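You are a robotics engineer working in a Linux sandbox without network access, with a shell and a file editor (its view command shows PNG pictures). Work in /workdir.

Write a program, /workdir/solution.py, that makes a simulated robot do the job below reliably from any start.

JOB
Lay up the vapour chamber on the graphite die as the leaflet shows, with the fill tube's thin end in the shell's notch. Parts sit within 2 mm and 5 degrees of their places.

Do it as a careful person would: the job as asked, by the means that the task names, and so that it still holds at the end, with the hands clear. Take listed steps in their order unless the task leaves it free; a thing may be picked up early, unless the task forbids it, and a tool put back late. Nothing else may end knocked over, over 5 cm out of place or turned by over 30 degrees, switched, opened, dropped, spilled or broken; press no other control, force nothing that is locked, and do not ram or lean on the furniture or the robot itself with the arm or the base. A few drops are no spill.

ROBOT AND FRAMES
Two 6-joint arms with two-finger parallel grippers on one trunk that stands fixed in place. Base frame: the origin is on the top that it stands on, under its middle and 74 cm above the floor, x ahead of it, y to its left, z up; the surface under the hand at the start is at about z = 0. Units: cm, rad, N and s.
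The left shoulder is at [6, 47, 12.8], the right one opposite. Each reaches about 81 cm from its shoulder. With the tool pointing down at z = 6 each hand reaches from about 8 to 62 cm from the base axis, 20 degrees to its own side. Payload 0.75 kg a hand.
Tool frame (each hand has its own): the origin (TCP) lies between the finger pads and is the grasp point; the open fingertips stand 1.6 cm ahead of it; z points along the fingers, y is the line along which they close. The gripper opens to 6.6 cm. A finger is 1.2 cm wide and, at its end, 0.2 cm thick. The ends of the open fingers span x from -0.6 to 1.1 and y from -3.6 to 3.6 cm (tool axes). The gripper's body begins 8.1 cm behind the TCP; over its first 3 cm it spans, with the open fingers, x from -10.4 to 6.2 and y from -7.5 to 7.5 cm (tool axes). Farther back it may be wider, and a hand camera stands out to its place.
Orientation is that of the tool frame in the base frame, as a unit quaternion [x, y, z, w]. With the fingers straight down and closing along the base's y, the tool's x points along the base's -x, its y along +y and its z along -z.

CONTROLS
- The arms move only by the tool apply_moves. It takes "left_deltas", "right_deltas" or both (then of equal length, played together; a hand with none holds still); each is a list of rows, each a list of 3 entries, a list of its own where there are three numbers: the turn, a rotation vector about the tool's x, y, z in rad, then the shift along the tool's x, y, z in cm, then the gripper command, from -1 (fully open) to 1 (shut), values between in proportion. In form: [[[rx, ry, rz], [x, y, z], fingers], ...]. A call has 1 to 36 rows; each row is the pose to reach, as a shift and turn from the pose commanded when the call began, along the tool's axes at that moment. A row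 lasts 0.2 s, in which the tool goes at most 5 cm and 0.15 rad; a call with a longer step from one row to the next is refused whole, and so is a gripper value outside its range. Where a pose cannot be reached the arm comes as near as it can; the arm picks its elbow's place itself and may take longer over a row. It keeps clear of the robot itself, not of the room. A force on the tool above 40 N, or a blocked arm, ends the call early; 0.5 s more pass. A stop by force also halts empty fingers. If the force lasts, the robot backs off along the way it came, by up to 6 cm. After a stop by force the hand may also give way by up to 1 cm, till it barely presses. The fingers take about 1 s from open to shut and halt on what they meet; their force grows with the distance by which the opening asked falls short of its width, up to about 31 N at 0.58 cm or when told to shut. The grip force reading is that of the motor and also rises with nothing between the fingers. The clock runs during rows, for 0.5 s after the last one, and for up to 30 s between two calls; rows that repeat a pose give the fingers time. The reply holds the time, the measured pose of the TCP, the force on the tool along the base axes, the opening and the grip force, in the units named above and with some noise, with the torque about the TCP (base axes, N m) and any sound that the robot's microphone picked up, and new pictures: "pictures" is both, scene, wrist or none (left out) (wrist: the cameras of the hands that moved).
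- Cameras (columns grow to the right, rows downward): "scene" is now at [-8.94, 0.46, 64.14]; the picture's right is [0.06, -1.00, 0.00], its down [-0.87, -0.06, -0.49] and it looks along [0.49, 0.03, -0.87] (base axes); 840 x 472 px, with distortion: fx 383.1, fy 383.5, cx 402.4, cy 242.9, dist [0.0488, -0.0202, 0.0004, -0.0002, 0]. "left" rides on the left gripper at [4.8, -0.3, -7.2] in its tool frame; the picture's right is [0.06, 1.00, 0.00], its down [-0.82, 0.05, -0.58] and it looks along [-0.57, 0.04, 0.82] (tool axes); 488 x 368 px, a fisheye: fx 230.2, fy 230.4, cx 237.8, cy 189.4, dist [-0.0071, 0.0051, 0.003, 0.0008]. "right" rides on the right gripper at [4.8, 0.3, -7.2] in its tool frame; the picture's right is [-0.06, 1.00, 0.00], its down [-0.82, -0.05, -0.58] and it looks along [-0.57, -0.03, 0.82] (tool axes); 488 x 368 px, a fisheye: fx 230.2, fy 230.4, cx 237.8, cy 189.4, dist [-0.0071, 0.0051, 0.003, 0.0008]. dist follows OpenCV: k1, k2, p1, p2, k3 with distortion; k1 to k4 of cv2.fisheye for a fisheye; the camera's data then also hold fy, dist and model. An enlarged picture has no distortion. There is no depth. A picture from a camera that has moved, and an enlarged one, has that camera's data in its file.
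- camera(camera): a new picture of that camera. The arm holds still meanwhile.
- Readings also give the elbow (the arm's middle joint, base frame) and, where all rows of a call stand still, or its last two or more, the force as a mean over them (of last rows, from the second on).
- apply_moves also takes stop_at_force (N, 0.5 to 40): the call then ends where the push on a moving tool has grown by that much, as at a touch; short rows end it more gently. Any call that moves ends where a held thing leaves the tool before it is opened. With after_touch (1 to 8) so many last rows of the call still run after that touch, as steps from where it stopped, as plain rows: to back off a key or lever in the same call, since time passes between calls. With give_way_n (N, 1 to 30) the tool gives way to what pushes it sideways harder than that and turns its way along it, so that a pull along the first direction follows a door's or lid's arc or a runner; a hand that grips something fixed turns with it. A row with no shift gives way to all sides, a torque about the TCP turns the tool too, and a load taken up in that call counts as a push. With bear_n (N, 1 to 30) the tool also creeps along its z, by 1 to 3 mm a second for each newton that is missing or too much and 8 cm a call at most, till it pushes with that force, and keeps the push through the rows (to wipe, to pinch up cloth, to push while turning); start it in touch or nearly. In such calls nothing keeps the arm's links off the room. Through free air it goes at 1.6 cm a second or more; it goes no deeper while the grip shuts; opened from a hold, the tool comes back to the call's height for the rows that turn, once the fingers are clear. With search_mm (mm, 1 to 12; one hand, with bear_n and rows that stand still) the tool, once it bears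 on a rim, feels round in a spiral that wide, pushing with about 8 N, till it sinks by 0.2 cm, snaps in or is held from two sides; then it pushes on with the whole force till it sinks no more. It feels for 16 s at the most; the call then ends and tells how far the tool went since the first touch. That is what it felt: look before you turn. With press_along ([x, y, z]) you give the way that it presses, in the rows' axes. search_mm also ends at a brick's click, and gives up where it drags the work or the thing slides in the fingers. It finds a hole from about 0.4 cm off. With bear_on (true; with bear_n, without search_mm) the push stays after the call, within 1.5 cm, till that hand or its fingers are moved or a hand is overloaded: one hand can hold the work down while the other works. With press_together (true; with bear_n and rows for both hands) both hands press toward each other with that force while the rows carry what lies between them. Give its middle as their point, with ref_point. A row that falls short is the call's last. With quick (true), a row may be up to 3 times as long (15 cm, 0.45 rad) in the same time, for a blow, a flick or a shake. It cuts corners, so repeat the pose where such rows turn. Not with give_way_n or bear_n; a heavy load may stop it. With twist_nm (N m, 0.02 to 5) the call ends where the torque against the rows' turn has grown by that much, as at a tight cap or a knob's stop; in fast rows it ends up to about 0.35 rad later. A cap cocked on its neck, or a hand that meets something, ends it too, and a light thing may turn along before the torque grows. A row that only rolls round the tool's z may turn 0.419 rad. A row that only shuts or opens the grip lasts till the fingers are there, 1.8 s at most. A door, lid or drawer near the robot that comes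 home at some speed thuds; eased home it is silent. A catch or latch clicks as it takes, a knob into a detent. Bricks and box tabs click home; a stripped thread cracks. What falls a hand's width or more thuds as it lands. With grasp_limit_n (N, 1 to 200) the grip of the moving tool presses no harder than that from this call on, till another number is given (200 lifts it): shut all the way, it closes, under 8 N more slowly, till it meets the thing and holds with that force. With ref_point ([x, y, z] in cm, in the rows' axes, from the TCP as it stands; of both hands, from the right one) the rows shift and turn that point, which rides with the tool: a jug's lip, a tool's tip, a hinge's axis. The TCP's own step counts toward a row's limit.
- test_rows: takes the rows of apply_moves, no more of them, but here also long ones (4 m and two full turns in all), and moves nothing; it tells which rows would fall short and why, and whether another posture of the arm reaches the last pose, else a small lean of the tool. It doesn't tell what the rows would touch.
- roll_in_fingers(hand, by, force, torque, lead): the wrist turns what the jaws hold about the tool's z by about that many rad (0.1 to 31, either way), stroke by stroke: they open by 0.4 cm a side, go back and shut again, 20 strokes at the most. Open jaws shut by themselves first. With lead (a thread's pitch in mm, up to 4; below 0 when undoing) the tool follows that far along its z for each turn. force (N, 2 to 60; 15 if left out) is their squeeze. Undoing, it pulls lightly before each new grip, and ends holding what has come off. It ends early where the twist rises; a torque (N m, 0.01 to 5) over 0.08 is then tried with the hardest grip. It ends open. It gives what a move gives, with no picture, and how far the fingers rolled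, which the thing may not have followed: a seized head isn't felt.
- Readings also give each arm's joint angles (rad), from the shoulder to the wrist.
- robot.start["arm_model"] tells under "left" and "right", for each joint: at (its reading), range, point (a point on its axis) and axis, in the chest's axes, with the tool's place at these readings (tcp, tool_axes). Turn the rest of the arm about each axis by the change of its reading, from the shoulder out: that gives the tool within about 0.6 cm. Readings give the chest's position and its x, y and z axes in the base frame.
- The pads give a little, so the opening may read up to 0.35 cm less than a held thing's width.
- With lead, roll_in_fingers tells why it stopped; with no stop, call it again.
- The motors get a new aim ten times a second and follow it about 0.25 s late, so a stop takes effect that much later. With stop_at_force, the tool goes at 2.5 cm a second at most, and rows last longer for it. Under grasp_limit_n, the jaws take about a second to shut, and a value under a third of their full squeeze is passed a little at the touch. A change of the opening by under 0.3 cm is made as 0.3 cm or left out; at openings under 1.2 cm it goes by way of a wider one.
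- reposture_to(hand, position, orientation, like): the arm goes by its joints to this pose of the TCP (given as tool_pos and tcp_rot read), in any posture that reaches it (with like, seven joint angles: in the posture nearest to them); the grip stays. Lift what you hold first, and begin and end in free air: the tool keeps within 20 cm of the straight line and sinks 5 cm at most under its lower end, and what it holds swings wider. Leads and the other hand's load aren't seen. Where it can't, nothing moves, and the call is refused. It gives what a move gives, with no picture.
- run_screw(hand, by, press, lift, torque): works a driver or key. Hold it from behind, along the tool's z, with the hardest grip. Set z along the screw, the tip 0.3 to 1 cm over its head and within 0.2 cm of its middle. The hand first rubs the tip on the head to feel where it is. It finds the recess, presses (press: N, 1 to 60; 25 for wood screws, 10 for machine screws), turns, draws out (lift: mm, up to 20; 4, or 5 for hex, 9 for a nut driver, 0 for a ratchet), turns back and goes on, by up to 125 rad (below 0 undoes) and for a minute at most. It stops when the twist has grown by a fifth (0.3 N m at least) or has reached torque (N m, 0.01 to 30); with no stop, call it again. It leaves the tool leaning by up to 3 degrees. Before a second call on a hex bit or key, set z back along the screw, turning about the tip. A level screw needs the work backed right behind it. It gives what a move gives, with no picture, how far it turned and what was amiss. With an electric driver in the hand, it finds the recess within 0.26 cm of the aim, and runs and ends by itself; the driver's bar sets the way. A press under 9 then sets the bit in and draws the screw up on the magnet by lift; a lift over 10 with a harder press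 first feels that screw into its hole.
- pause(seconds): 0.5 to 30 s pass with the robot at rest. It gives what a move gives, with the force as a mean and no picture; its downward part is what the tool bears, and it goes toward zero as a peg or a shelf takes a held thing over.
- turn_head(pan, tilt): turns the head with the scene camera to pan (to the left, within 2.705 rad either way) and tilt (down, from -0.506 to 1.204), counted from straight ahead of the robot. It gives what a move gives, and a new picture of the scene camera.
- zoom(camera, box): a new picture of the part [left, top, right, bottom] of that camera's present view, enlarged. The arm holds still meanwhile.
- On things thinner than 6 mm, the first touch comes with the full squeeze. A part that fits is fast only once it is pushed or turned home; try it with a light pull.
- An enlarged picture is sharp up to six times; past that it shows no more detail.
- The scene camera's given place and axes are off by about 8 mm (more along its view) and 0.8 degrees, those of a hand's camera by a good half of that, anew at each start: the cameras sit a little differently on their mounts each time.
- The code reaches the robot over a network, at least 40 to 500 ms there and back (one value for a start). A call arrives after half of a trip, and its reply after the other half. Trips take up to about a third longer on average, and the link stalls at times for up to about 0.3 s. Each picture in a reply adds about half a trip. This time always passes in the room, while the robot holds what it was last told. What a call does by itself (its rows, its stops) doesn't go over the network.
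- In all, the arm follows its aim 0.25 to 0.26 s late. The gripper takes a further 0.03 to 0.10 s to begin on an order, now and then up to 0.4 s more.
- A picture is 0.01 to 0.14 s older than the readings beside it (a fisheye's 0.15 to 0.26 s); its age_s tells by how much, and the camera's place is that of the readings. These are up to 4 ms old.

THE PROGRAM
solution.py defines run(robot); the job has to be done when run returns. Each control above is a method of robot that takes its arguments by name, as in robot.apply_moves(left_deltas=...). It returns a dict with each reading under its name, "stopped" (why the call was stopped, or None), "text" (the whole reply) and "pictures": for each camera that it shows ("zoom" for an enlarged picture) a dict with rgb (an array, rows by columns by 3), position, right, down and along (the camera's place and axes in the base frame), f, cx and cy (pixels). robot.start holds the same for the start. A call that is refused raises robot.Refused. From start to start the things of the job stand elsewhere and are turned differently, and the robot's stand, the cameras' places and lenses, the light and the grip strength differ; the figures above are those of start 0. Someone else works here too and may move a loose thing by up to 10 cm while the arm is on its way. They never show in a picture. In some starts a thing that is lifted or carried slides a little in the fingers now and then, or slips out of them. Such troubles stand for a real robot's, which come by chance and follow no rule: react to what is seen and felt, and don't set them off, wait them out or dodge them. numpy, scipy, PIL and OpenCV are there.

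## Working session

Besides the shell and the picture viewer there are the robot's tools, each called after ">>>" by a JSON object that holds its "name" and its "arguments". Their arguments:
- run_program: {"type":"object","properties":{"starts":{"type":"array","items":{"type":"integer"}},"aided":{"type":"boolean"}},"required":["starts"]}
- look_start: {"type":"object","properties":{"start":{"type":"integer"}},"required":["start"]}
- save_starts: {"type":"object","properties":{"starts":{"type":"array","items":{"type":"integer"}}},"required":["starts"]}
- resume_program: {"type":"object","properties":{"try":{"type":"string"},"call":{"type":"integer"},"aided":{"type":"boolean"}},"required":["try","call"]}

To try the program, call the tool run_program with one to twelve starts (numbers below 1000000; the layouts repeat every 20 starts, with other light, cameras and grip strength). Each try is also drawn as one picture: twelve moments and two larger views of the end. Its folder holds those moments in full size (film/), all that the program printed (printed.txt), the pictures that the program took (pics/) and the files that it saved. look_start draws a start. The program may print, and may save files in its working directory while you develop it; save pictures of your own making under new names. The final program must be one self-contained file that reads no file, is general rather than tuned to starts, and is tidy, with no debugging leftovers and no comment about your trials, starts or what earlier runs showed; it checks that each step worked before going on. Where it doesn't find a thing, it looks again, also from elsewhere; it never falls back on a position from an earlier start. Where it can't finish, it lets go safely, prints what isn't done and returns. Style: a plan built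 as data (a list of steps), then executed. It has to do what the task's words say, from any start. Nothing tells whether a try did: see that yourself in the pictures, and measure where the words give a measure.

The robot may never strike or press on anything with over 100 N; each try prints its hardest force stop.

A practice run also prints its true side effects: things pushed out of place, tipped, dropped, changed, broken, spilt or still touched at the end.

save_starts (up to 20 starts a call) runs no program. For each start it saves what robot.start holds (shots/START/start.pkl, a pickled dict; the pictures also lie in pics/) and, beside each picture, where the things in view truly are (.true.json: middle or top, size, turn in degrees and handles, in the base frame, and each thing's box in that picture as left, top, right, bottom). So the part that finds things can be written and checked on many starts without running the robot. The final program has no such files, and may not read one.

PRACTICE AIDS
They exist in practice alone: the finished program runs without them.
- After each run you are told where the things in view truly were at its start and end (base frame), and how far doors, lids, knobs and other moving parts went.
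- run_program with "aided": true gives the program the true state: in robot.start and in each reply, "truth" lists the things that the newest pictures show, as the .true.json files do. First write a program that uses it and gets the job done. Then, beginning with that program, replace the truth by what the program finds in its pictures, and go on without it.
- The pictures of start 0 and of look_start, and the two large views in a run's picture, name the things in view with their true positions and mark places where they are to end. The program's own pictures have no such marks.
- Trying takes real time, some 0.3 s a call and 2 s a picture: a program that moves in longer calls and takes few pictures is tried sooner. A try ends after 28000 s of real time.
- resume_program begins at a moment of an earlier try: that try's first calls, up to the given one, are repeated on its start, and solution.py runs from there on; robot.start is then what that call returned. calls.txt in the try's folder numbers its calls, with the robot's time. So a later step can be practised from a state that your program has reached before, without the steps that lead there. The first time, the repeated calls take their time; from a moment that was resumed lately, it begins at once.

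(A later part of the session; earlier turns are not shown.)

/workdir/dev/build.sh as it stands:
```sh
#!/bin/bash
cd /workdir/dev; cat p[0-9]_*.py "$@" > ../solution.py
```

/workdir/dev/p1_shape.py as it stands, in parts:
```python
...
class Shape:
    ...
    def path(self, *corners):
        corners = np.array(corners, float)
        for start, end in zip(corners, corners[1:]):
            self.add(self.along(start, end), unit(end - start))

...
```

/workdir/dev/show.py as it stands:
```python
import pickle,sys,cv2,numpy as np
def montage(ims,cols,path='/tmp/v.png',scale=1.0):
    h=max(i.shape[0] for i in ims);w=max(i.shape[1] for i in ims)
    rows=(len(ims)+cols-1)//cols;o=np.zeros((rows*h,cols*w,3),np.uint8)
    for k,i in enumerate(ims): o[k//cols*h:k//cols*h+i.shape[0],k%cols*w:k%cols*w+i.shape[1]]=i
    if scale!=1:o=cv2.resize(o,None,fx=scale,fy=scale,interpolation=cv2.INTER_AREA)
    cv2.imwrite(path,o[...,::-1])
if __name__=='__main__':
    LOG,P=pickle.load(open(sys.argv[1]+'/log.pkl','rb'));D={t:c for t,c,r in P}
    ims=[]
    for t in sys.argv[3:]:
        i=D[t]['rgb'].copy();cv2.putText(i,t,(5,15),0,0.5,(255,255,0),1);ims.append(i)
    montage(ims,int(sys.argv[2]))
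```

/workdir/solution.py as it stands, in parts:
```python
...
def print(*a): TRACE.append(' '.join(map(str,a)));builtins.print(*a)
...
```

```bash
cd /workdir/dev; awk 'length>100' p[0-9]_*.py; ./build.sh; cd /workdir; PYTHONDONTWRITEBYTECODE=1 python3 -c "import solution;print('ok',len(solution.PLAN))"; wc -l solution.py; grep -nE "open\(|pickle|truth|print\(|import " solution.py; grep -n "#" solution.py | grep -v -- "-----" | cut -c1-140; md5sum solution.py
```

```text
ok 9
1833 solution.py
7:from contextlib import suppress
8:from dataclasses import dataclass
9:from functools import partial
10:from itertools import product
11:from operator import itemgetter
13:import cv2
14:import numpy as np
15:from scipy.linalg import block_diag
16:from scipy.spatial import ConvexHull, KDTree
17:from scipy.spatial.transform import Rotation
1816:                print(f"{step.title}: {trouble}")
1833:    print("Not done: " + "; ".join(step.title for step in left) if left else "The lay-up is done.")
203:# Frames: x along the length, z up from the underside. The die's origin lies on the bench between
204:# its pins, with the forks toward -y; the tube lies along y, about its axis, thin end toward +y.
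344:    size: tuple                 # its footprint
345:    top: float                  # the height of its upper face
346:    period: float = np.pi       # its symmetry about z; 0 if it is round
347:    rest: float = 0.0           # the height at which it lies ready
348:    grip: tuple = (0, 0, 0)     # where the fingertips take it
351:    middle: tuple = (0, 0, 0)   # the middle of its footprint
352:    mark_x: float = 0.0         # where along its length it shows which way round it lies
384:SEEN = 0.3      # the share of a thing's edges that a picture has to bear out
454:            # The border stands for all that lies outside the picture, so it must favour nothing.
533:        # An edge of the picture belongs to the nearest of the model's parallel edges only.
617:            best[-1] = 0    # the starting pose keeps its chance in every round
905:    # A stroke turns every joint, and always this way, so that friction holds each back alike.
1076:LIKELY, CERTAIN = 0.08, 0.25        # evidence for a thing
1154:            view.levels.clear()     # edge maps are large, and easily made again
1222:        # A picture tells little of a small part's distance, but it has to rest on something.
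1510:    entry: float            # above the seat: where the part meets its pins, posts or forks
1511:    floor: float = -9.0     # above the seat: how low the fingertips may go
1512:    guided: bool = True     # whether those centre it from all sides
554d5ae07695b08f04f6ae035f6a004e  solution.py
```

>>> {"name": "run_program", "arguments": {"starts": [52,53,54,55,56,57,58,60,64,67]}}

```text
start 52: the program ran to its end; ended at 824 s after 562 calls; force stops 0; side effects: none; picture: runs/027_start52/film.png
truly, at the start (base frame, cm): milled shell middle [9.8, 21.0, 2.3], turned -70.0 degrees; holed wick middle [17.8, 23.9, 1.9], turned -70.0 degrees; sintered ring middle [9.6, -19.5, 2.0], turned -53.0 degrees; sintered ring middle [12.4, -23.1, 2.0], turned -53.0 degrees; sintered ring middle [15.1, -26.6, 2.0], turned -53.0 degrees; fill tube middle [10.4, -27.5, 2.2], turned -53.0 degrees; closing sheet middle [25.8, 26.8, 1.9], turned -70.0 degrees; pressure block middle [27.5, -28.6, 1.5], turned -113.0 degrees; ring weight middle [9.6, 5.2, 1.3], turned -166.0 degrees; lay-up leaflet middle [47.3, -13.1, 13.3], turned -87.0 degrees; ribbed board middle [17.8, 23.9, 0.9], turned -70.0 degrees; pegged board middle [10.3, -24.6, 1.1], turned -53.0 degrees; shell carton middle [49.5, 45.0, 5.5], turned -86.0 degrees
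truly, at the end (base frame, cm): milled shell middle [25.0, -5.0, 3.9], turned -90.0 degrees; holed wick middle [25.1, -5.1, 3.7], turned 90.0 degrees; sintered ring middle [25.0, -7.9, 4.0], turned -77.0 degrees; sintered ring middle [25.1, -5.0, 4.0], turned -47.0 degrees; fill tube middle [20.0, -7.6, 3.9], turned -90.0 degrees; closing sheet middle [25.0, -5.0, 4.3], turned -90.0 degrees; pressure block middle [25.0, -5.0, 6.0], turned 90.0 degrees; ring weight middle [25.0, -5.1, 7.4], turned 172.0 degrees; shell carton middle [49.5, 45.0, 5.5], turned -86.0 degrees; mesh roll middle [53.0, -52.0, 8.0], turned -80.0 degrees; mesh roll middle [51.5, -61.5, 8.0], turned -105.0 degrees; ribbed board middle [17.8, 23.9, 0.9], turned -70.0 degrees; pegged board middle [10.3, -24.6, 1.1], turned -53.0 degrees; lay-up leaflet middle [47.3, -13.1, 13.3], turned -87.0 degrees
closing sheet on the pins: the sheet is not on its seat
The lay-up is done.

start 53: the program ran to its end; ended at 2770 s after 1344 calls; force stops 0; side effects: none; picture: runs/027_start53/film.png
truly, at the start (base frame, cm): milled shell middle [16.9, 26.3, 2.3], turned -106.0 degrees; holed wick middle [25.0, 24.0, 1.9], turned -106.0 degrees; sintered ring middle [15.6, -11.2, 2.0], turned -107.0 degrees; sintered ring middle [14.3, -15.5, 2.0], turned -107.0 degrees; sintered ring middle [13.0, -19.8, 2.0], turned -107.0 degrees; fill tube middle [9.6, -16.5, 2.2], turned -107.0 degrees; closing sheet middle [33.2, 21.6, 1.9], turned -106.0 degrees; pressure block middle [32.3, -22.5, 1.5], turned 83.0 degrees; ring weight middle [37.6, -7.4, 1.3], turned -37.0 degrees; ribbed board middle [25.0, 24.0, 0.9], turned -106.0 degrees; lay-up leaflet middle [54.2, 0.0, 13.3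], turned -90.0 degrees; pegged board middle [11.8, -14.8, 1.1], turned -107.0 degrees
truly, at the end (base frame, cm): milled shell middle [30.0, -0.1, 3.9], turned -90.0 degrees; holed wick middle [30.0, -0.1, 3.7], turned -90.0 degrees; sintered ring middle [15.5, -11.3, 2.0], turned -112.0 degrees; sintered ring middle [30.0, 0.0, 4.4], turned -55.0 degrees; sintered ring middle [30.0, -0.1, 4.0], turned 63.0 degrees; fill tube middle [9.5, -16.5, 2.2], turned -107.0 degrees; closing sheet middle [33.2, 21.6, 1.9], turned -106.0 degrees; pressure block middle [32.3, -22.5, 1.5], turned 83.0 degrees; ring weight middle [37.6, -7.4, 1.3], turned -37.0 degrees; ribbed board middle [25.0, 24.0, 0.9], turned -106.0 degrees; shell carton middle [54.5, 50.0, 5.5], turned -86.0 degrees; mesh roll middle [56.5, -56.5, 8.0], turned -105.0 degrees; mesh roll middle [58.0, -47.0, 8.0], turned -80.0 degrees; pegged board middle [11.8, -14.8, 1.1], turned -107.0 degrees
ring on post 2: the ring is not on its seat
ring on post 2: the ring is not where it was
ring on post 2: the ring does not go down onto its seat
ring on post 2: the ring does not go down onto its seat
ring on post 2: the ring is not on its seat
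ring on post 2: the ring is not on its seat
ring on post 2: the ring is not on its seat
ring on post 2: the ring is not where it was
ring on post 2: the ring is not on its seat
ring on post 2: the right hand does not come to rest where it should
ring on post 2: the ring is not on its seat
ring on post 2: the ring is not where it was
Not done: ring on post 2; ring on post 3; fill tube in the forks and the notch; closing sheet on the pins; pressure block on the pins; ring weight on the block's peg

start 54: the program ran to its end; ended at 827 s after 506 calls; force stops 0; side effects: none; picture: runs/027_start54/film.png
truly, at the start (base frame, cm): milled shell middle [7.0, 28.2, 2.3], turned -119.0 degrees; holed wick middle [14.5, 24.2, 1.9], turned -119.0 degrees; sintered ring middle [16.8, -15.9, 2.0], turned -58.0 degrees; sintered ring middle [19.2, -19.7, 2.0], turned -58.0 degrees; sintered ring middle [21.6, -23.5, 2.0], turned -58.0 degrees; fill tube middle [16.8, -23.9, 2.2], turned -58.0 degrees; closing sheet middle [21.9, 20.1, 1.9], turned -119.0 degrees; pressure block middle [20.7, -34.7, 1.5], turned 170.0 degrees; ring weight middle [37.1, 7.8, 1.3], turned 106.0 degrees; ribbed board middle [14.5, 24.2, 0.9], turned -119.0 degrees; lay-up leaflet middle [53.2, -3.1, 13.3], turned -92.0 degrees; pegged board middle [17.0, -21.0, 1.1], turned -58.0 degrees
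truly, at the end (base frame, cm): milled shell middle [30.0, 0.0, 3.9], turned -90.0 degrees; fill tube middle [25.1, -2.6, 3.9], turned -90.0 degrees; closing sheet middle [30.0, 0.0, 4.3], turned 90.0 degrees; pressure block middle [30.0, -0.1, 6.0], turned -90.0 degrees; ring weight middle [30.0, 0.0, 7.4], turned -142.0 degrees; shell carton middle [54.5, 50.0, 5.5], turned -86.0 degrees; ribbed board middle [14.5, 24.2, 0.9], turned -119.0 degrees; mesh roll middle [58.0, -47.0, 8.0], turned -80.0 degrees; mesh roll middle [56.5, -56.5, 8.0], turned -105.0 degrees; pegged board middle [17.0, -21.1, 1.1], turned -58.0 degrees
closing sheet on the pins: stopped in row 5 (left hand): the held thing left the tool; the commanded pose is now the measured one
The lay-up is done.

start 55: the program ran to its end; ended at 754 s after 454 calls; force stops 0; side effects: none; picture: runs/027_start55/film.png
truly, at the start (base frame, cm): milled shell middle [10.9, 16.4, 2.3], turned -58.0 degrees; holed wick middle [18.1, 20.9, 1.9], turned -58.0 degrees; sintered ring middle [22.7, -16.7, 2.0], turned -118.0 degrees; sintered ring middle [20.5, -20.6, 2.0], turned -118.0 degrees; sintered ring middle [18.4, -24.6, 2.0], turned -118.0 degrees; fill tube middle [15.7, -20.6, 2.2], turned -118.0 degrees; closing sheet middle [25.4, 25.4, 1.9], turned -58.0 degrees; pressure block middle [31.9, -18.9, 1.5], turned -98.0 degrees; ring weight middle [42.1, -28.4, 1.3], turned -15.0 degrees; pegged board middle [18.2, -19.4, 1.1], turned -118.0 degrees; lay-up leaflet middle [51.3, -0.9, 13.3], turned -92.0 degrees; ribbed board middle [18.1, 20.9, 0.9], turned -58.0 degrees; mesh roll middle [58.0, -47.0, 8.0], turned -80.0 degrees
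truly, at the end (base frame, cm): milled shell middle [30.0, 0.0, 3.9], turned -90.0 degrees; sintered ring middle [30.0, 2.7, 4.0], turned -74.0 degrees; fill tube middle [25.1, -2.6, 3.9], turned -90.0 degrees; closing sheet middle [30.0, 0.1, 4.3], turned -90.0 degrees; pressure block middle [30.0, 0.0, 6.0], turned -90.0 degrees; ring weight middle [30.0, -0.1, 7.4], turned 164.0 degrees; shell carton middle [54.5, 50.0, 5.5], turned -86.0 degrees; mesh roll middle [58.0, -47.0, 8.0], turned -80.0 degrees; mesh roll middle [56.5, -56.5, 8.0], turned -105.0 degrees; ribbed board middle [18.1, 20.9, 0.9], turned -58.0 degrees; pegged board middle [18.2, -19.4, 1.1], turned -119.0 degrees
The lay-up is done.

start 56: the program ran to its end; ended at 793 s after 511 calls; force stops 0; side effects: none; picture: runs/027_start56/film.png
truly, at the start (base frame, cm): milled shell middle [18.9, 18.3, 2.3], turned -85.0 degrees; holed wick middle [27.4, 19.0, 1.9], turned -85.0 degrees; sintered ring middle [48.1, -16.2, 2.0], turned -110.0 degrees; sintered ring middle [46.5, -20.4, 2.0], turned -110.0 degrees; sintered ring middle [44.9, -24.6, 2.0], turned -110.0 degrees; fill tube middle [41.7, -21.1, 2.2], turned -110.0 degrees; closing sheet middle [35.9, 19.6, 1.9], turned -85.0 degrees; pressure block middle [26.8, -40.9, 1.5], turned 172.0 degrees; ring weight middle [47.0, 14.0, 1.3], turned 130.0 degrees; ribbed board middle [27.4, 19.0, 0.9], turned -85.0 degrees; pegged board middle [44.1, -19.5, 1.1], turned -110.0 degrees; lay-up leaflet middle [63.7, -1.6, 13.3], turned -92.0 degrees
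truly, at the end (base frame, cm): milled shell middle [40.0, 0.0, 3.9], turned -90.0 degrees; fill tube middle [35.1, -2.6, 3.9], turned -90.0 degrees; closing sheet middle [40.0, 0.0, 4.3], turned -90.0 degrees; pressure block middle [40.0, 0.0, 6.0], turned -90.0 degrees; ring weight middle [39.9, 0.1, 7.4], turned 176.0 degrees; ribbed board middle [27.4, 19.0, 0.9], turned -85.0 degrees; pegged board middle [44.0, -19.5, 1.1], turned -110.0 degrees; shell carton middle [64.5, 50.0, 5.5], turned -86.0 degrees
The lay-up is done.

start 57: the program ran to its end; ended at 738 s after 473 calls; force stops 0; side effects: none; picture: runs/027_start57/film.png
truly, at the start (base frame, cm): milled shell middle [17.6, 23.6, 2.3], turned -118.0 degrees; holed wick middle [25.1, 19.6, 1.9], turned -118.0 degrees; sintered ring middle [16.6, -20.6, 2.0], turned -70.0 degrees; sintered ring middle [18.2, -24.8, 2.0], turned -70.0 degrees; sintered ring middle [19.7, -29.1, 2.0], turned -70.0 degrees; fill tube middle [15.0, -28.5, 2.2], turned -70.0 degrees; closing sheet middle [32.6, 15.6, 1.9], turned -118.0 degrees; pressure block middle [27.5, -45.9, 1.5], turned 170.0 degrees; ring weight middle [34.7, -32.0, 1.3], turned -58.0 degrees; ribbed board middle [25.1, 19.6, 0.9], turned -118.0 degrees; lay-up leaflet middle [54.2, -5.1, 13.3], turned -88.0 degrees; pegged board middle [15.7, -25.8, 1.1], turned -70.0 degrees; mesh roll middle [58.0, -57.0, 8.0], turned -80.0 degrees
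truly, at the end (base frame, cm): milled shell middle [30.0, -10.0, 3.9], turned -90.0 degrees; sintered ring middle [30.0, -10.0, 4.0], turned -92.0 degrees; sintered ring middle [30.0, -7.2, 4.0], turned -47.0 degrees; fill tube middle [25.0, -12.6, 3.9], turned -90.0 degrees; closing sheet middle [30.0, -10.0, 4.3], turned -90.0 degrees; pressure block middle [30.0, -9.9, 6.0], turned -90.0 degrees; ring weight middle [30.0, -9.9, 7.4], turned -34.0 degrees; pegged board middle [15.7, -25.9, 1.1], turned -70.0 degrees; shell carton middle [54.5, 40.0, 5.5], turned -86.0 degrees; ribbed board middle [25.1, 19.6, 0.9], turned -118.0 degrees; mesh roll middle [58.0, -57.0, 8.0], turned -80.0 degrees; mesh roll middle [56.5, -66.5, 8.0], turned -105.0 degrees
The lay-up is done.

start 58: the program ran to its end; ended at 925 s after 511 calls; force stops 0; side effects: none; picture: runs/027_start58/film.png
truly, at the start (base frame, cm): milled shell middle [4.9, 19.2, 2.3], turned -82.0 degrees; holed wick middle [13.3, 20.4, 1.9], turned -82.0 degrees; sintered ring middle [17.5, -19.7, 2.0], turned -124.0 degrees; sintered ring middle [14.9, -23.4, 2.0], turned -124.0 degrees; sintered ring middle [12.4, -27.1, 2.0], turned -124.0 degrees; fill tube middle [10.1, -22.9, 2.2], turned -124.0 degrees; closing sheet middle [21.7, 21.6, 1.9], turned -82.0 degrees; pressure block middle [41.3, -38.7, 1.5], turned -91.0 degrees; ring weight middle [33.7, 8.5, 1.3], turned 112.0 degrees; lay-up leaflet middle [48.8, -7.1, 13.3], turned -90.0 degrees; pegged board middle [12.8, -21.9, 1.1], turned -124.0 degrees; ribbed board middle [13.3, 20.4, 0.9], turned -82.0 degrees; shell carton middle [49.5, 45.0, 5.5], turned -86.0 degrees; mesh roll middle [53.0, -52.0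, 8.0], turned -80.0 degrees
truly, at the end (base frame, cm): milled shell middle [25.0, -5.0, 3.9], turned -90.0 degrees; fill tube middle [20.1, -7.6, 3.9], turned -90.0 degrees; closing sheet middle [25.0, -5.0, 4.3], turned 90.0 degrees; pressure block middle [25.0, -5.1, 6.0], turned 90.0 degrees; ring weight middle [25.0, -5.1, 7.4], turned 44.0 degrees; shell carton middle [49.5, 45.0, 5.5], turned -86.0 degrees; mesh roll middle [53.0, -52.0, 8.0], turned -80.0 degrees; mesh roll middle [51.5, -61.5, 8.0], turned -105.0 degrees; pegged board middle [12.8, -21.9, 1.1], turned -124.0 degrees; ribbed board middle [13.3, 20.4, 0.9], turned -82.0 degrees
ring weight on the block's peg: the weight is not on its seat
The lay-up is done.

start 60: the program ran to its end; ended at 7795 s after 1541 calls; force stops 0; side effects: none; picture: runs/027_start60/film.png
truly, at the start (base frame, cm): milled shell middle [4.0, 25.1, 2.3], turned -94.0 degrees; holed wick middle [12.4, 24.5, 1.9], turned -94.0 degrees; sintered ring middle [21.2, -19.0, 2.0], turned -95.0 degrees; sintered ring middle [20.8, -23.4, 2.0], turned -95.0 degrees; sintered ring middle [20.3, -27.9, 2.0], turned -95.0 degrees; fill tube middle [16.3, -25.3, 2.2], turned -95.0 degrees; closing sheet middle [20.9, 23.9, 1.9], turned -94.0 degrees; pressure block middle [5.6, -12.6, 1.5], turned 106.0 degrees; ring weight middle [30.2, -12.5, 1.3], turned -46.0 degrees; lay-up leaflet middle [46.6, 16.0, 13.3], turned -91.0 degrees; pegged board middle [18.2, -23.2, 1.1], turned -95.0 degrees; ribbed board middle [12.4, 24.5, 0.9], turned -94.0 degrees; mesh roll middle [53.0, -42.0, 8.0], turned -80.0 degrees; mesh roll middle [51.5, -51.5, 8.0], turned -105.0 degrees
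truly, at the end (base frame, cm): milled shell middle [25.0, 5.0, 3.9], turned -90.0 degrees; fill tube middle [20.0, 2.5, 3.9], turned -90.0 degrees; closing sheet middle [25.0, 5.0, 4.3], turned -90.0 degrees; pressure block middle [25.1, 5.0, 6.0], turned 90.0 degrees; ring weight middle [29.5, -14.5, 2.5], turned -135.0 degrees; mesh roll middle [51.5, -51.5, 8.0], turned -105.0 degrees; shell carton middle [49.5, 55.0, 5.5], turned -86.0 degrees; mesh roll middle [53.0, -42.0, 8.0], turned -80.0 degrees; pegged board middle [18.2, -23.3, 1.1], turned -95.0 degrees; ribbed board middle [12.4, 24.5, 0.9], turned -94.0 degrees; lay-up leaflet middle [46.6, 16.0, 13.3], turned -91.0 degrees
closing sheet on the pins: stopped in row 6 (left hand): the held thing left the tool; the commanded pose is now the measured one
closing sheet on the pins: the fingers missed the sheet
ring weight on the block's peg: stopped in row 9 (right hand): the held thing left the tool; the commanded pose is now the measured one
ring weight on the block's peg: the weight is not where it was
ring weight on the block's peg: the weight is not where it was
ring weight on the block's peg: the weight is not where it was
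ring weight on the block's peg: the weight is not where it was
ring weight on the block's peg: the weight is not where it was
ring weight on the block's peg: the weight is not where it was
ring weight on the block's peg: the weight is not where it was
ring weight on the block's peg: the weight is not where it was
ring weight on the block's peg: the weight is not where it was
ring weight on the block's peg: the weight is nowhere to be seen
ring weight on the block's peg: the weight is not where it was
Not done: ring weight on the block's peg

start 64: the program ran to its end; ended at 828 s after 513 calls; force stops 0; side effects: none; picture: runs/027_start64/film.png
truly, at the start (base frame, cm): milled shell middle [26.8, 23.2, 2.3], turned -84.0 degrees; holed wick middle [35.2, 24.1, 1.9], turned -84.0 degrees; sintered ring middle [19.3, -5.6, 2.0], turned -70.0 degrees; sintered ring middle [20.8, -9.8, 2.0], turned -70.0 degrees; sintered ring middle [22.3, -14.0, 2.0], turned -70.0 degrees; fill tube middle [17.6, -13.4, 2.2], turned -70.0 degrees; closing sheet middle [43.7, 24.9, 1.9], turned -84.0 degrees; pressure block middle [36.1, -21.0, 1.5], turned -109.0 degrees; ring weight middle [57.0, -28.4, 1.3], turned -117.0 degrees; ribbed board middle [35.2, 24.1, 0.9], turned -84.0 degrees; pegged board middle [18.4, -10.7, 1.1], turned -70.0 degrees; lay-up leaflet middle [61.2, 3.6, 13.3], turned -88.0 degrees
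truly, at the end (base frame, cm): milled shell middle [40.0, 0.0, 3.9], turned -90.0 degrees; fill tube middle [34.9, -2.6, 3.9], turned -90.0 degrees; closing sheet middle [40.0, 0.0, 4.3], turned -90.0 degrees; pressure block middle [40.0, 0.0, 6.0], turned -90.0 degrees; ring weight middle [39.9, -0.1, 7.4], turned -71.0 degrees; ribbed board middle [35.2, 24.1, 0.9], turned -84.0 degrees; shell carton middle [64.5, 50.0, 5.5], turned -86.0 degrees; pegged board middle [18.3, -10.8, 1.1], turned -70.0 degrees
The lay-up is done.

start 67: the program ran to its end; ended at 685 s after 447 calls; force stops 0; side effects: none; picture: runs/027_start67/film.png
truly, at the start (base frame, cm): milled shell middle [-0.1, 15.6, 2.3], turned -96.0 degrees; holed wick middle [8.3, 14.6, 1.9], turned -96.0 degrees; sintered ring middle [13.5, -24.2, 2.0], turned -128.0 degrees; sintered ring middle [10.7, -27.7, 2.0], turned -128.0 degrees; sintered ring middle [7.9, -31.3, 2.0], turned -128.0 degrees; fill tube middle [5.9, -26.9, 2.2], turned -128.0 degrees; closing sheet middle [16.8, 13.7, 1.9], turned -96.0 degrees; pressure block middle [31.6, -32.9, 1.5], turned 65.0 degrees; ring weight middle [34.0, -6.9, 1.3], turned -144.0 degrees; shell carton middle [49.5, 45.0, 5.5], turned -86.0 degrees; lay-up leaflet middle [48.9, -5.0, 13.3], turned -90.0 degrees; mesh roll middle [53.0, -52.0, 8.0], turned -80.0 degrees; pegged board middle [8.6, -26.1, 1.1], turned -128.0 degrees; fin carton middle [73.5, 45.0, 5.5], turned 95.0 degrees; mesh roll middle [51.5, -61.5, 8.0], turned -105.0 degrees
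truly, at the end (base frame, cm): milled shell middle [25.0, -5.0, 3.9], turned -90.0 degrees; fill tube middle [20.1, -7.6, 3.9], turned -90.0 degrees; closing sheet middle [25.0, -5.0, 4.3], turned -90.0 degrees; pressure block middle [25.0, -5.0, 6.0], turned -90.0 degrees; ring weight middle [25.1, -4.9, 7.4], turned 147.0 degrees; shell carton middle [49.5, 45.0, 5.5], turned -86.0 degrees; mesh roll middle [53.0, -52.0, 8.0], turned -80.0 degrees; mesh roll middle [51.5, -61.5, 8.0], turned -105.0 degrees; pegged board middle [8.7, -26.1, 1.1], turned -128.0 degrees
The lay-up is done.
```

```bash
cd /workdir; cp solution.py dev/old/clean_027.py; cd runs/027_start53; ls pics | wc -l; awk 'NR>=110 && NR<=260' calls.txt | awk '{printf "%s:%s:%s ", $1,$2,substr($4,1,4)}' | fold -w 220; echo; ls pics/*.png | sed 's/pics.//;s/.png//' | sed -n '55,150p' | tr '\n' ' '
```

```text
1138
110:150.7:appl 111:152.0:paus 112:152.1:came 113:152.2:zoom 114:155.8:appl 115:156.9:paus 116:157.0:came 117:157.2:zoom 118:159.5:appl 119:160.7:appl 120:162.1:appl 121:162.8:appl 122:164.1:appl 123:165.2:paus 124:165.3:
came 125:165.5:zoom 126:169.1:appl 127:173.1:appl 128:174.0:repo 129:177.2:appl 130:178.4:paus 131:178.5:came 132:178.6:zoom 133:181.2:appl 134:182.4:paus 135:182.4:came 136:182.7:zoom 137:185.2:appl 138:186.3:paus 139:1
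86.4:came 140:186.6:zoom 141:189.2:appl 142:191.0:appl 143:191.8:appl 144:194.0:appl 145:196.0:appl 146:200.2:appl 147:201.4:paus 148:201.5:came 149:201.7:zoom 150:205.1:appl 151:206.9:appl 152:208.1:paus 153:208.2:came 
154:208.3:zoom 155:212.0:appl 156:213.8:appl 157:215.6:appl 158:216.8:paus 159:216.9:came 160:217.1:zoom 161:220.5:appl 162:221.8:paus 163:221.9:came 164:222.1:zoom 165:228.1:appl 166:229.4:paus 167:229.5:came 168:229.6:
zoom 169:232.4:appl 170:233.6:appl 171:235.0:appl 172:235.8:appl 173:237.2:appl 174:238.4:paus 175:238.5:came 176:238.6:zoom 177:242.9:appl 178:247.2:appl 179:248.4:paus 180:248.4:came 181:248.6:zoom 182:250.7:appl 183:2
51.9:paus 184:252.0:came 185:252.1:zoom 186:254.4:appl 187:255.6:paus 188:255.6:came 189:255.8:zoom 190:258.0:appl 191:258.8:appl 192:261.0:appl 193:263.0:appl 194:265.4:appl 195:266.6:paus 196:266.7:came 197:266.9:zoom 
198:270.6:appl 199:272.4:appl 200:273.6:paus 201:273.6:came 202:273.8:zoom 203:277.6:appl 204:279.4:appl 205:281.2:appl 206:283.0:appl 207:284.8:appl 208:286.8:appl 209:288.6:appl 210:290.4:appl 211:291.6:paus 212:291.7:
came 213:291.9:zoom 214:295.0:appl 215:296.2:paus 216:296.3:came 217:296.4:zoom 218:299.6:appl 219:300.8:appl 220:302.0:appl 221:302.8:appl 222:304.4:appl 223:305.6:paus 224:305.7:came 225:305.8:zoom 226:309.4:appl 227:3
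10.8:appl 228:311.6:repo 229:312.4:appl 230:316.6:appl 231:317.5:repo 232:317.6:came 233:317.8:zoom 234:318.4:zoom 235:319.0:zoom 236:319.7:zoom 237:320.3:zoom 238:321.5:zoom 239:351.6:zoom 240:356.6:zoom 241:368.1:zoom 
242:402.1:appl 243:403.4:paus 244:403.5:came 245:403.6:zoom 246:405.6:came 247:405.7:zoom 248:405.9:zoom 249:412.9:zoom 250:421.1:zoom 251:424.4:zoom 252:428.6:zoom 253:434.3:zoom 254:448.4:zoom 255:452.4:zoom 256:469.9:
zoom 257:489.4:appl 258:490.2:repo 259:493.9:appl 260:495.1:paus 
1040_zoom 1041_zoom 1042_zoom 1043_zoom 1044_zoom 1045_zoom 1048_left 1049_zoom 1052_left 1053_zoom 1056_left 1057_zoom 1061_left 1062_zoom 1071_left 1072_zoom 1076_left 1077_zoom 107_left 1081_left 1082_zoom 1088_left 1089_zoom 108_zoom 1098_left 1099_zoom 1106_scene 1107_zoom 1108_zoom 1109_zoom 1110_zoom 1111_zoom 1112_zoom 1115_right 1116_zoom 1119_right 111_left 1120_zoom 1122_right 1123_zoom 1126_right 1127_zoom 112_zoom 1130_right 1131_zoom 1144_right 1145_zoom 1150_right 1151_zoom 1154_right 1155_zoom 1158_right 1159_zoom 1167_right 1168_zoom 1175_scene 1176_zoom 1177_zoom 1178_zoom 1179_zoom 1180_zoom 1181_zoom 1184_left 1185_zoom 1186_left 1187_zoom 1188_zoom 1189_zoom 1190_zoom 1191_zoom 1192_zoom 1193_zoom 1194_zoom 1200_right 1201_zoom 1206_scene 1207_zoom 1208_zoom 1209_zoom 1210_zoom 1211_zoom 1212_zoom 1215_left 1216_zoom 1221_right 1222_zoom 1225_right 1226_zoom 1229_right 1230_zoom 1239_right 1240_zoom 1249_right 1250_zoom 1259_right 1260_zoom 
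```

View /workdir/runs/027_start60/film.png

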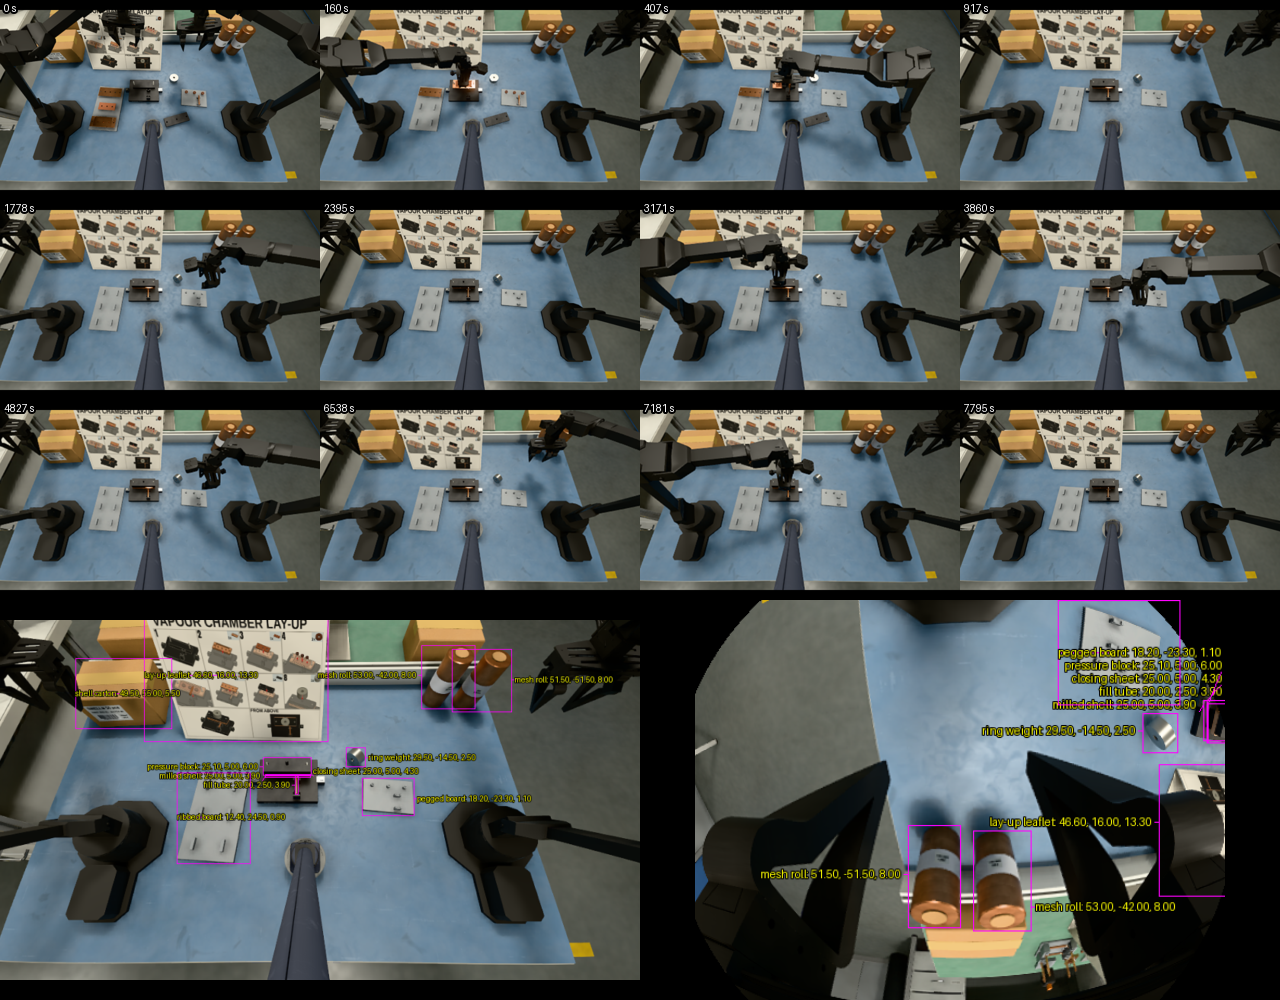

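```bash
cd /workdir/runs/027_start53; python3 - <<'E'
import glob,cv2,sys
sys.path.insert(0,'/workdir/dev')
from show import montage
fs=sorted(glob.glob('pics/*.png'),key=lambda f:int(f[5:].split('_')[0]))[3:]
calls=[l.split() for l in open('calls.txt')]
pc=[int(c[0]) for c in calls if c[3] in('camera','zoom')]
print(len(fs),len(pc));M=dict(zip(pc,fs))
ims=[]
for n in (176,213,217,225):
    im=cv2.imread(M[n])[...,::-1].copy();cv2.putText(im,str(n),(5,15),0,.5,(255,255,0),1);ims.append(im);print(n,M[n],im.shape)
montage(ims,2)
E
cat pics/$(ls pics | grep -E '^22[0-9]_zoom.json' | tail -1)
```

```text
566 566
176 pics/205_zoom.png (488, 488, 3)
213 pics/246_zoom.png (488, 488, 3)
217 pics/250_zoom.png (488, 488, 3)
225 pics/259_zoom.png (488, 488, 3)
{"position": [26.57, -3.56, 18.02], "right": [-0.8922, 0.4503, 0.035], "down": [0.3867, 0.7215, 0.5743], "along": [0.2334, 0.5259, -0.8179], "f": 1388.0, "cx": 324.9, "cy": 561.5, "age_s": 0.2}
```

View /tmp/v.png

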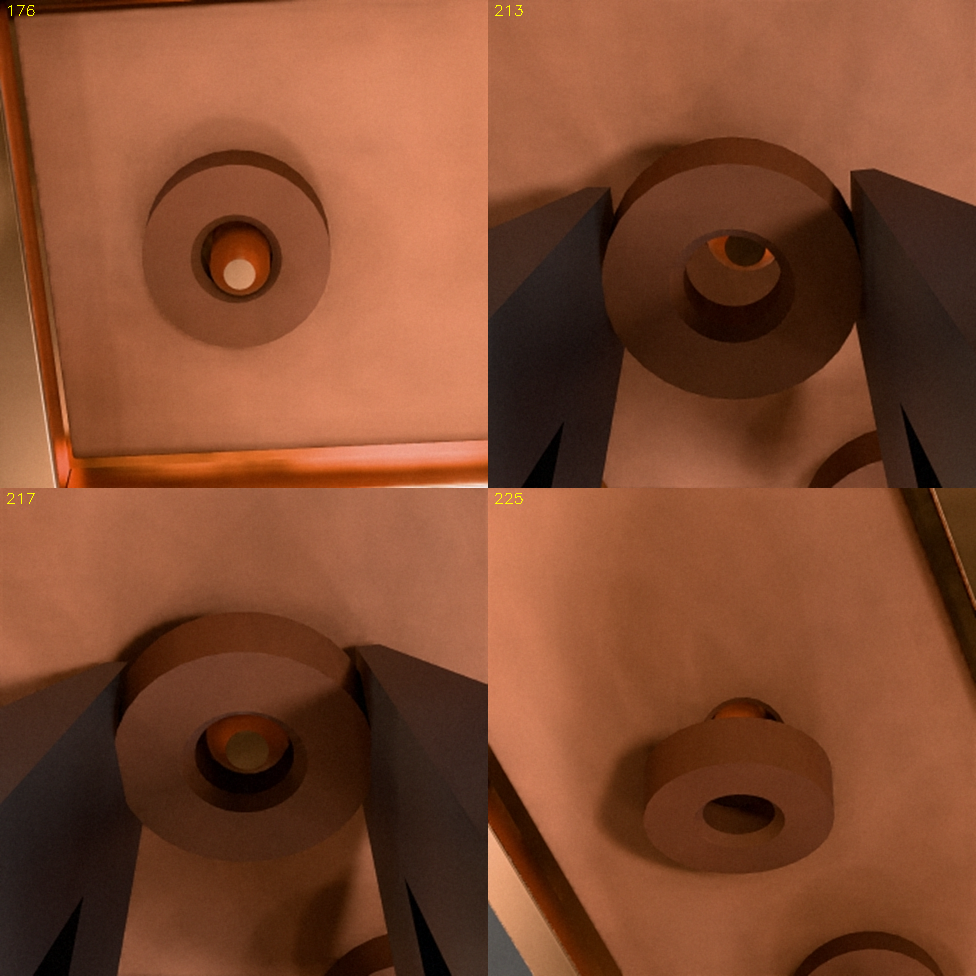

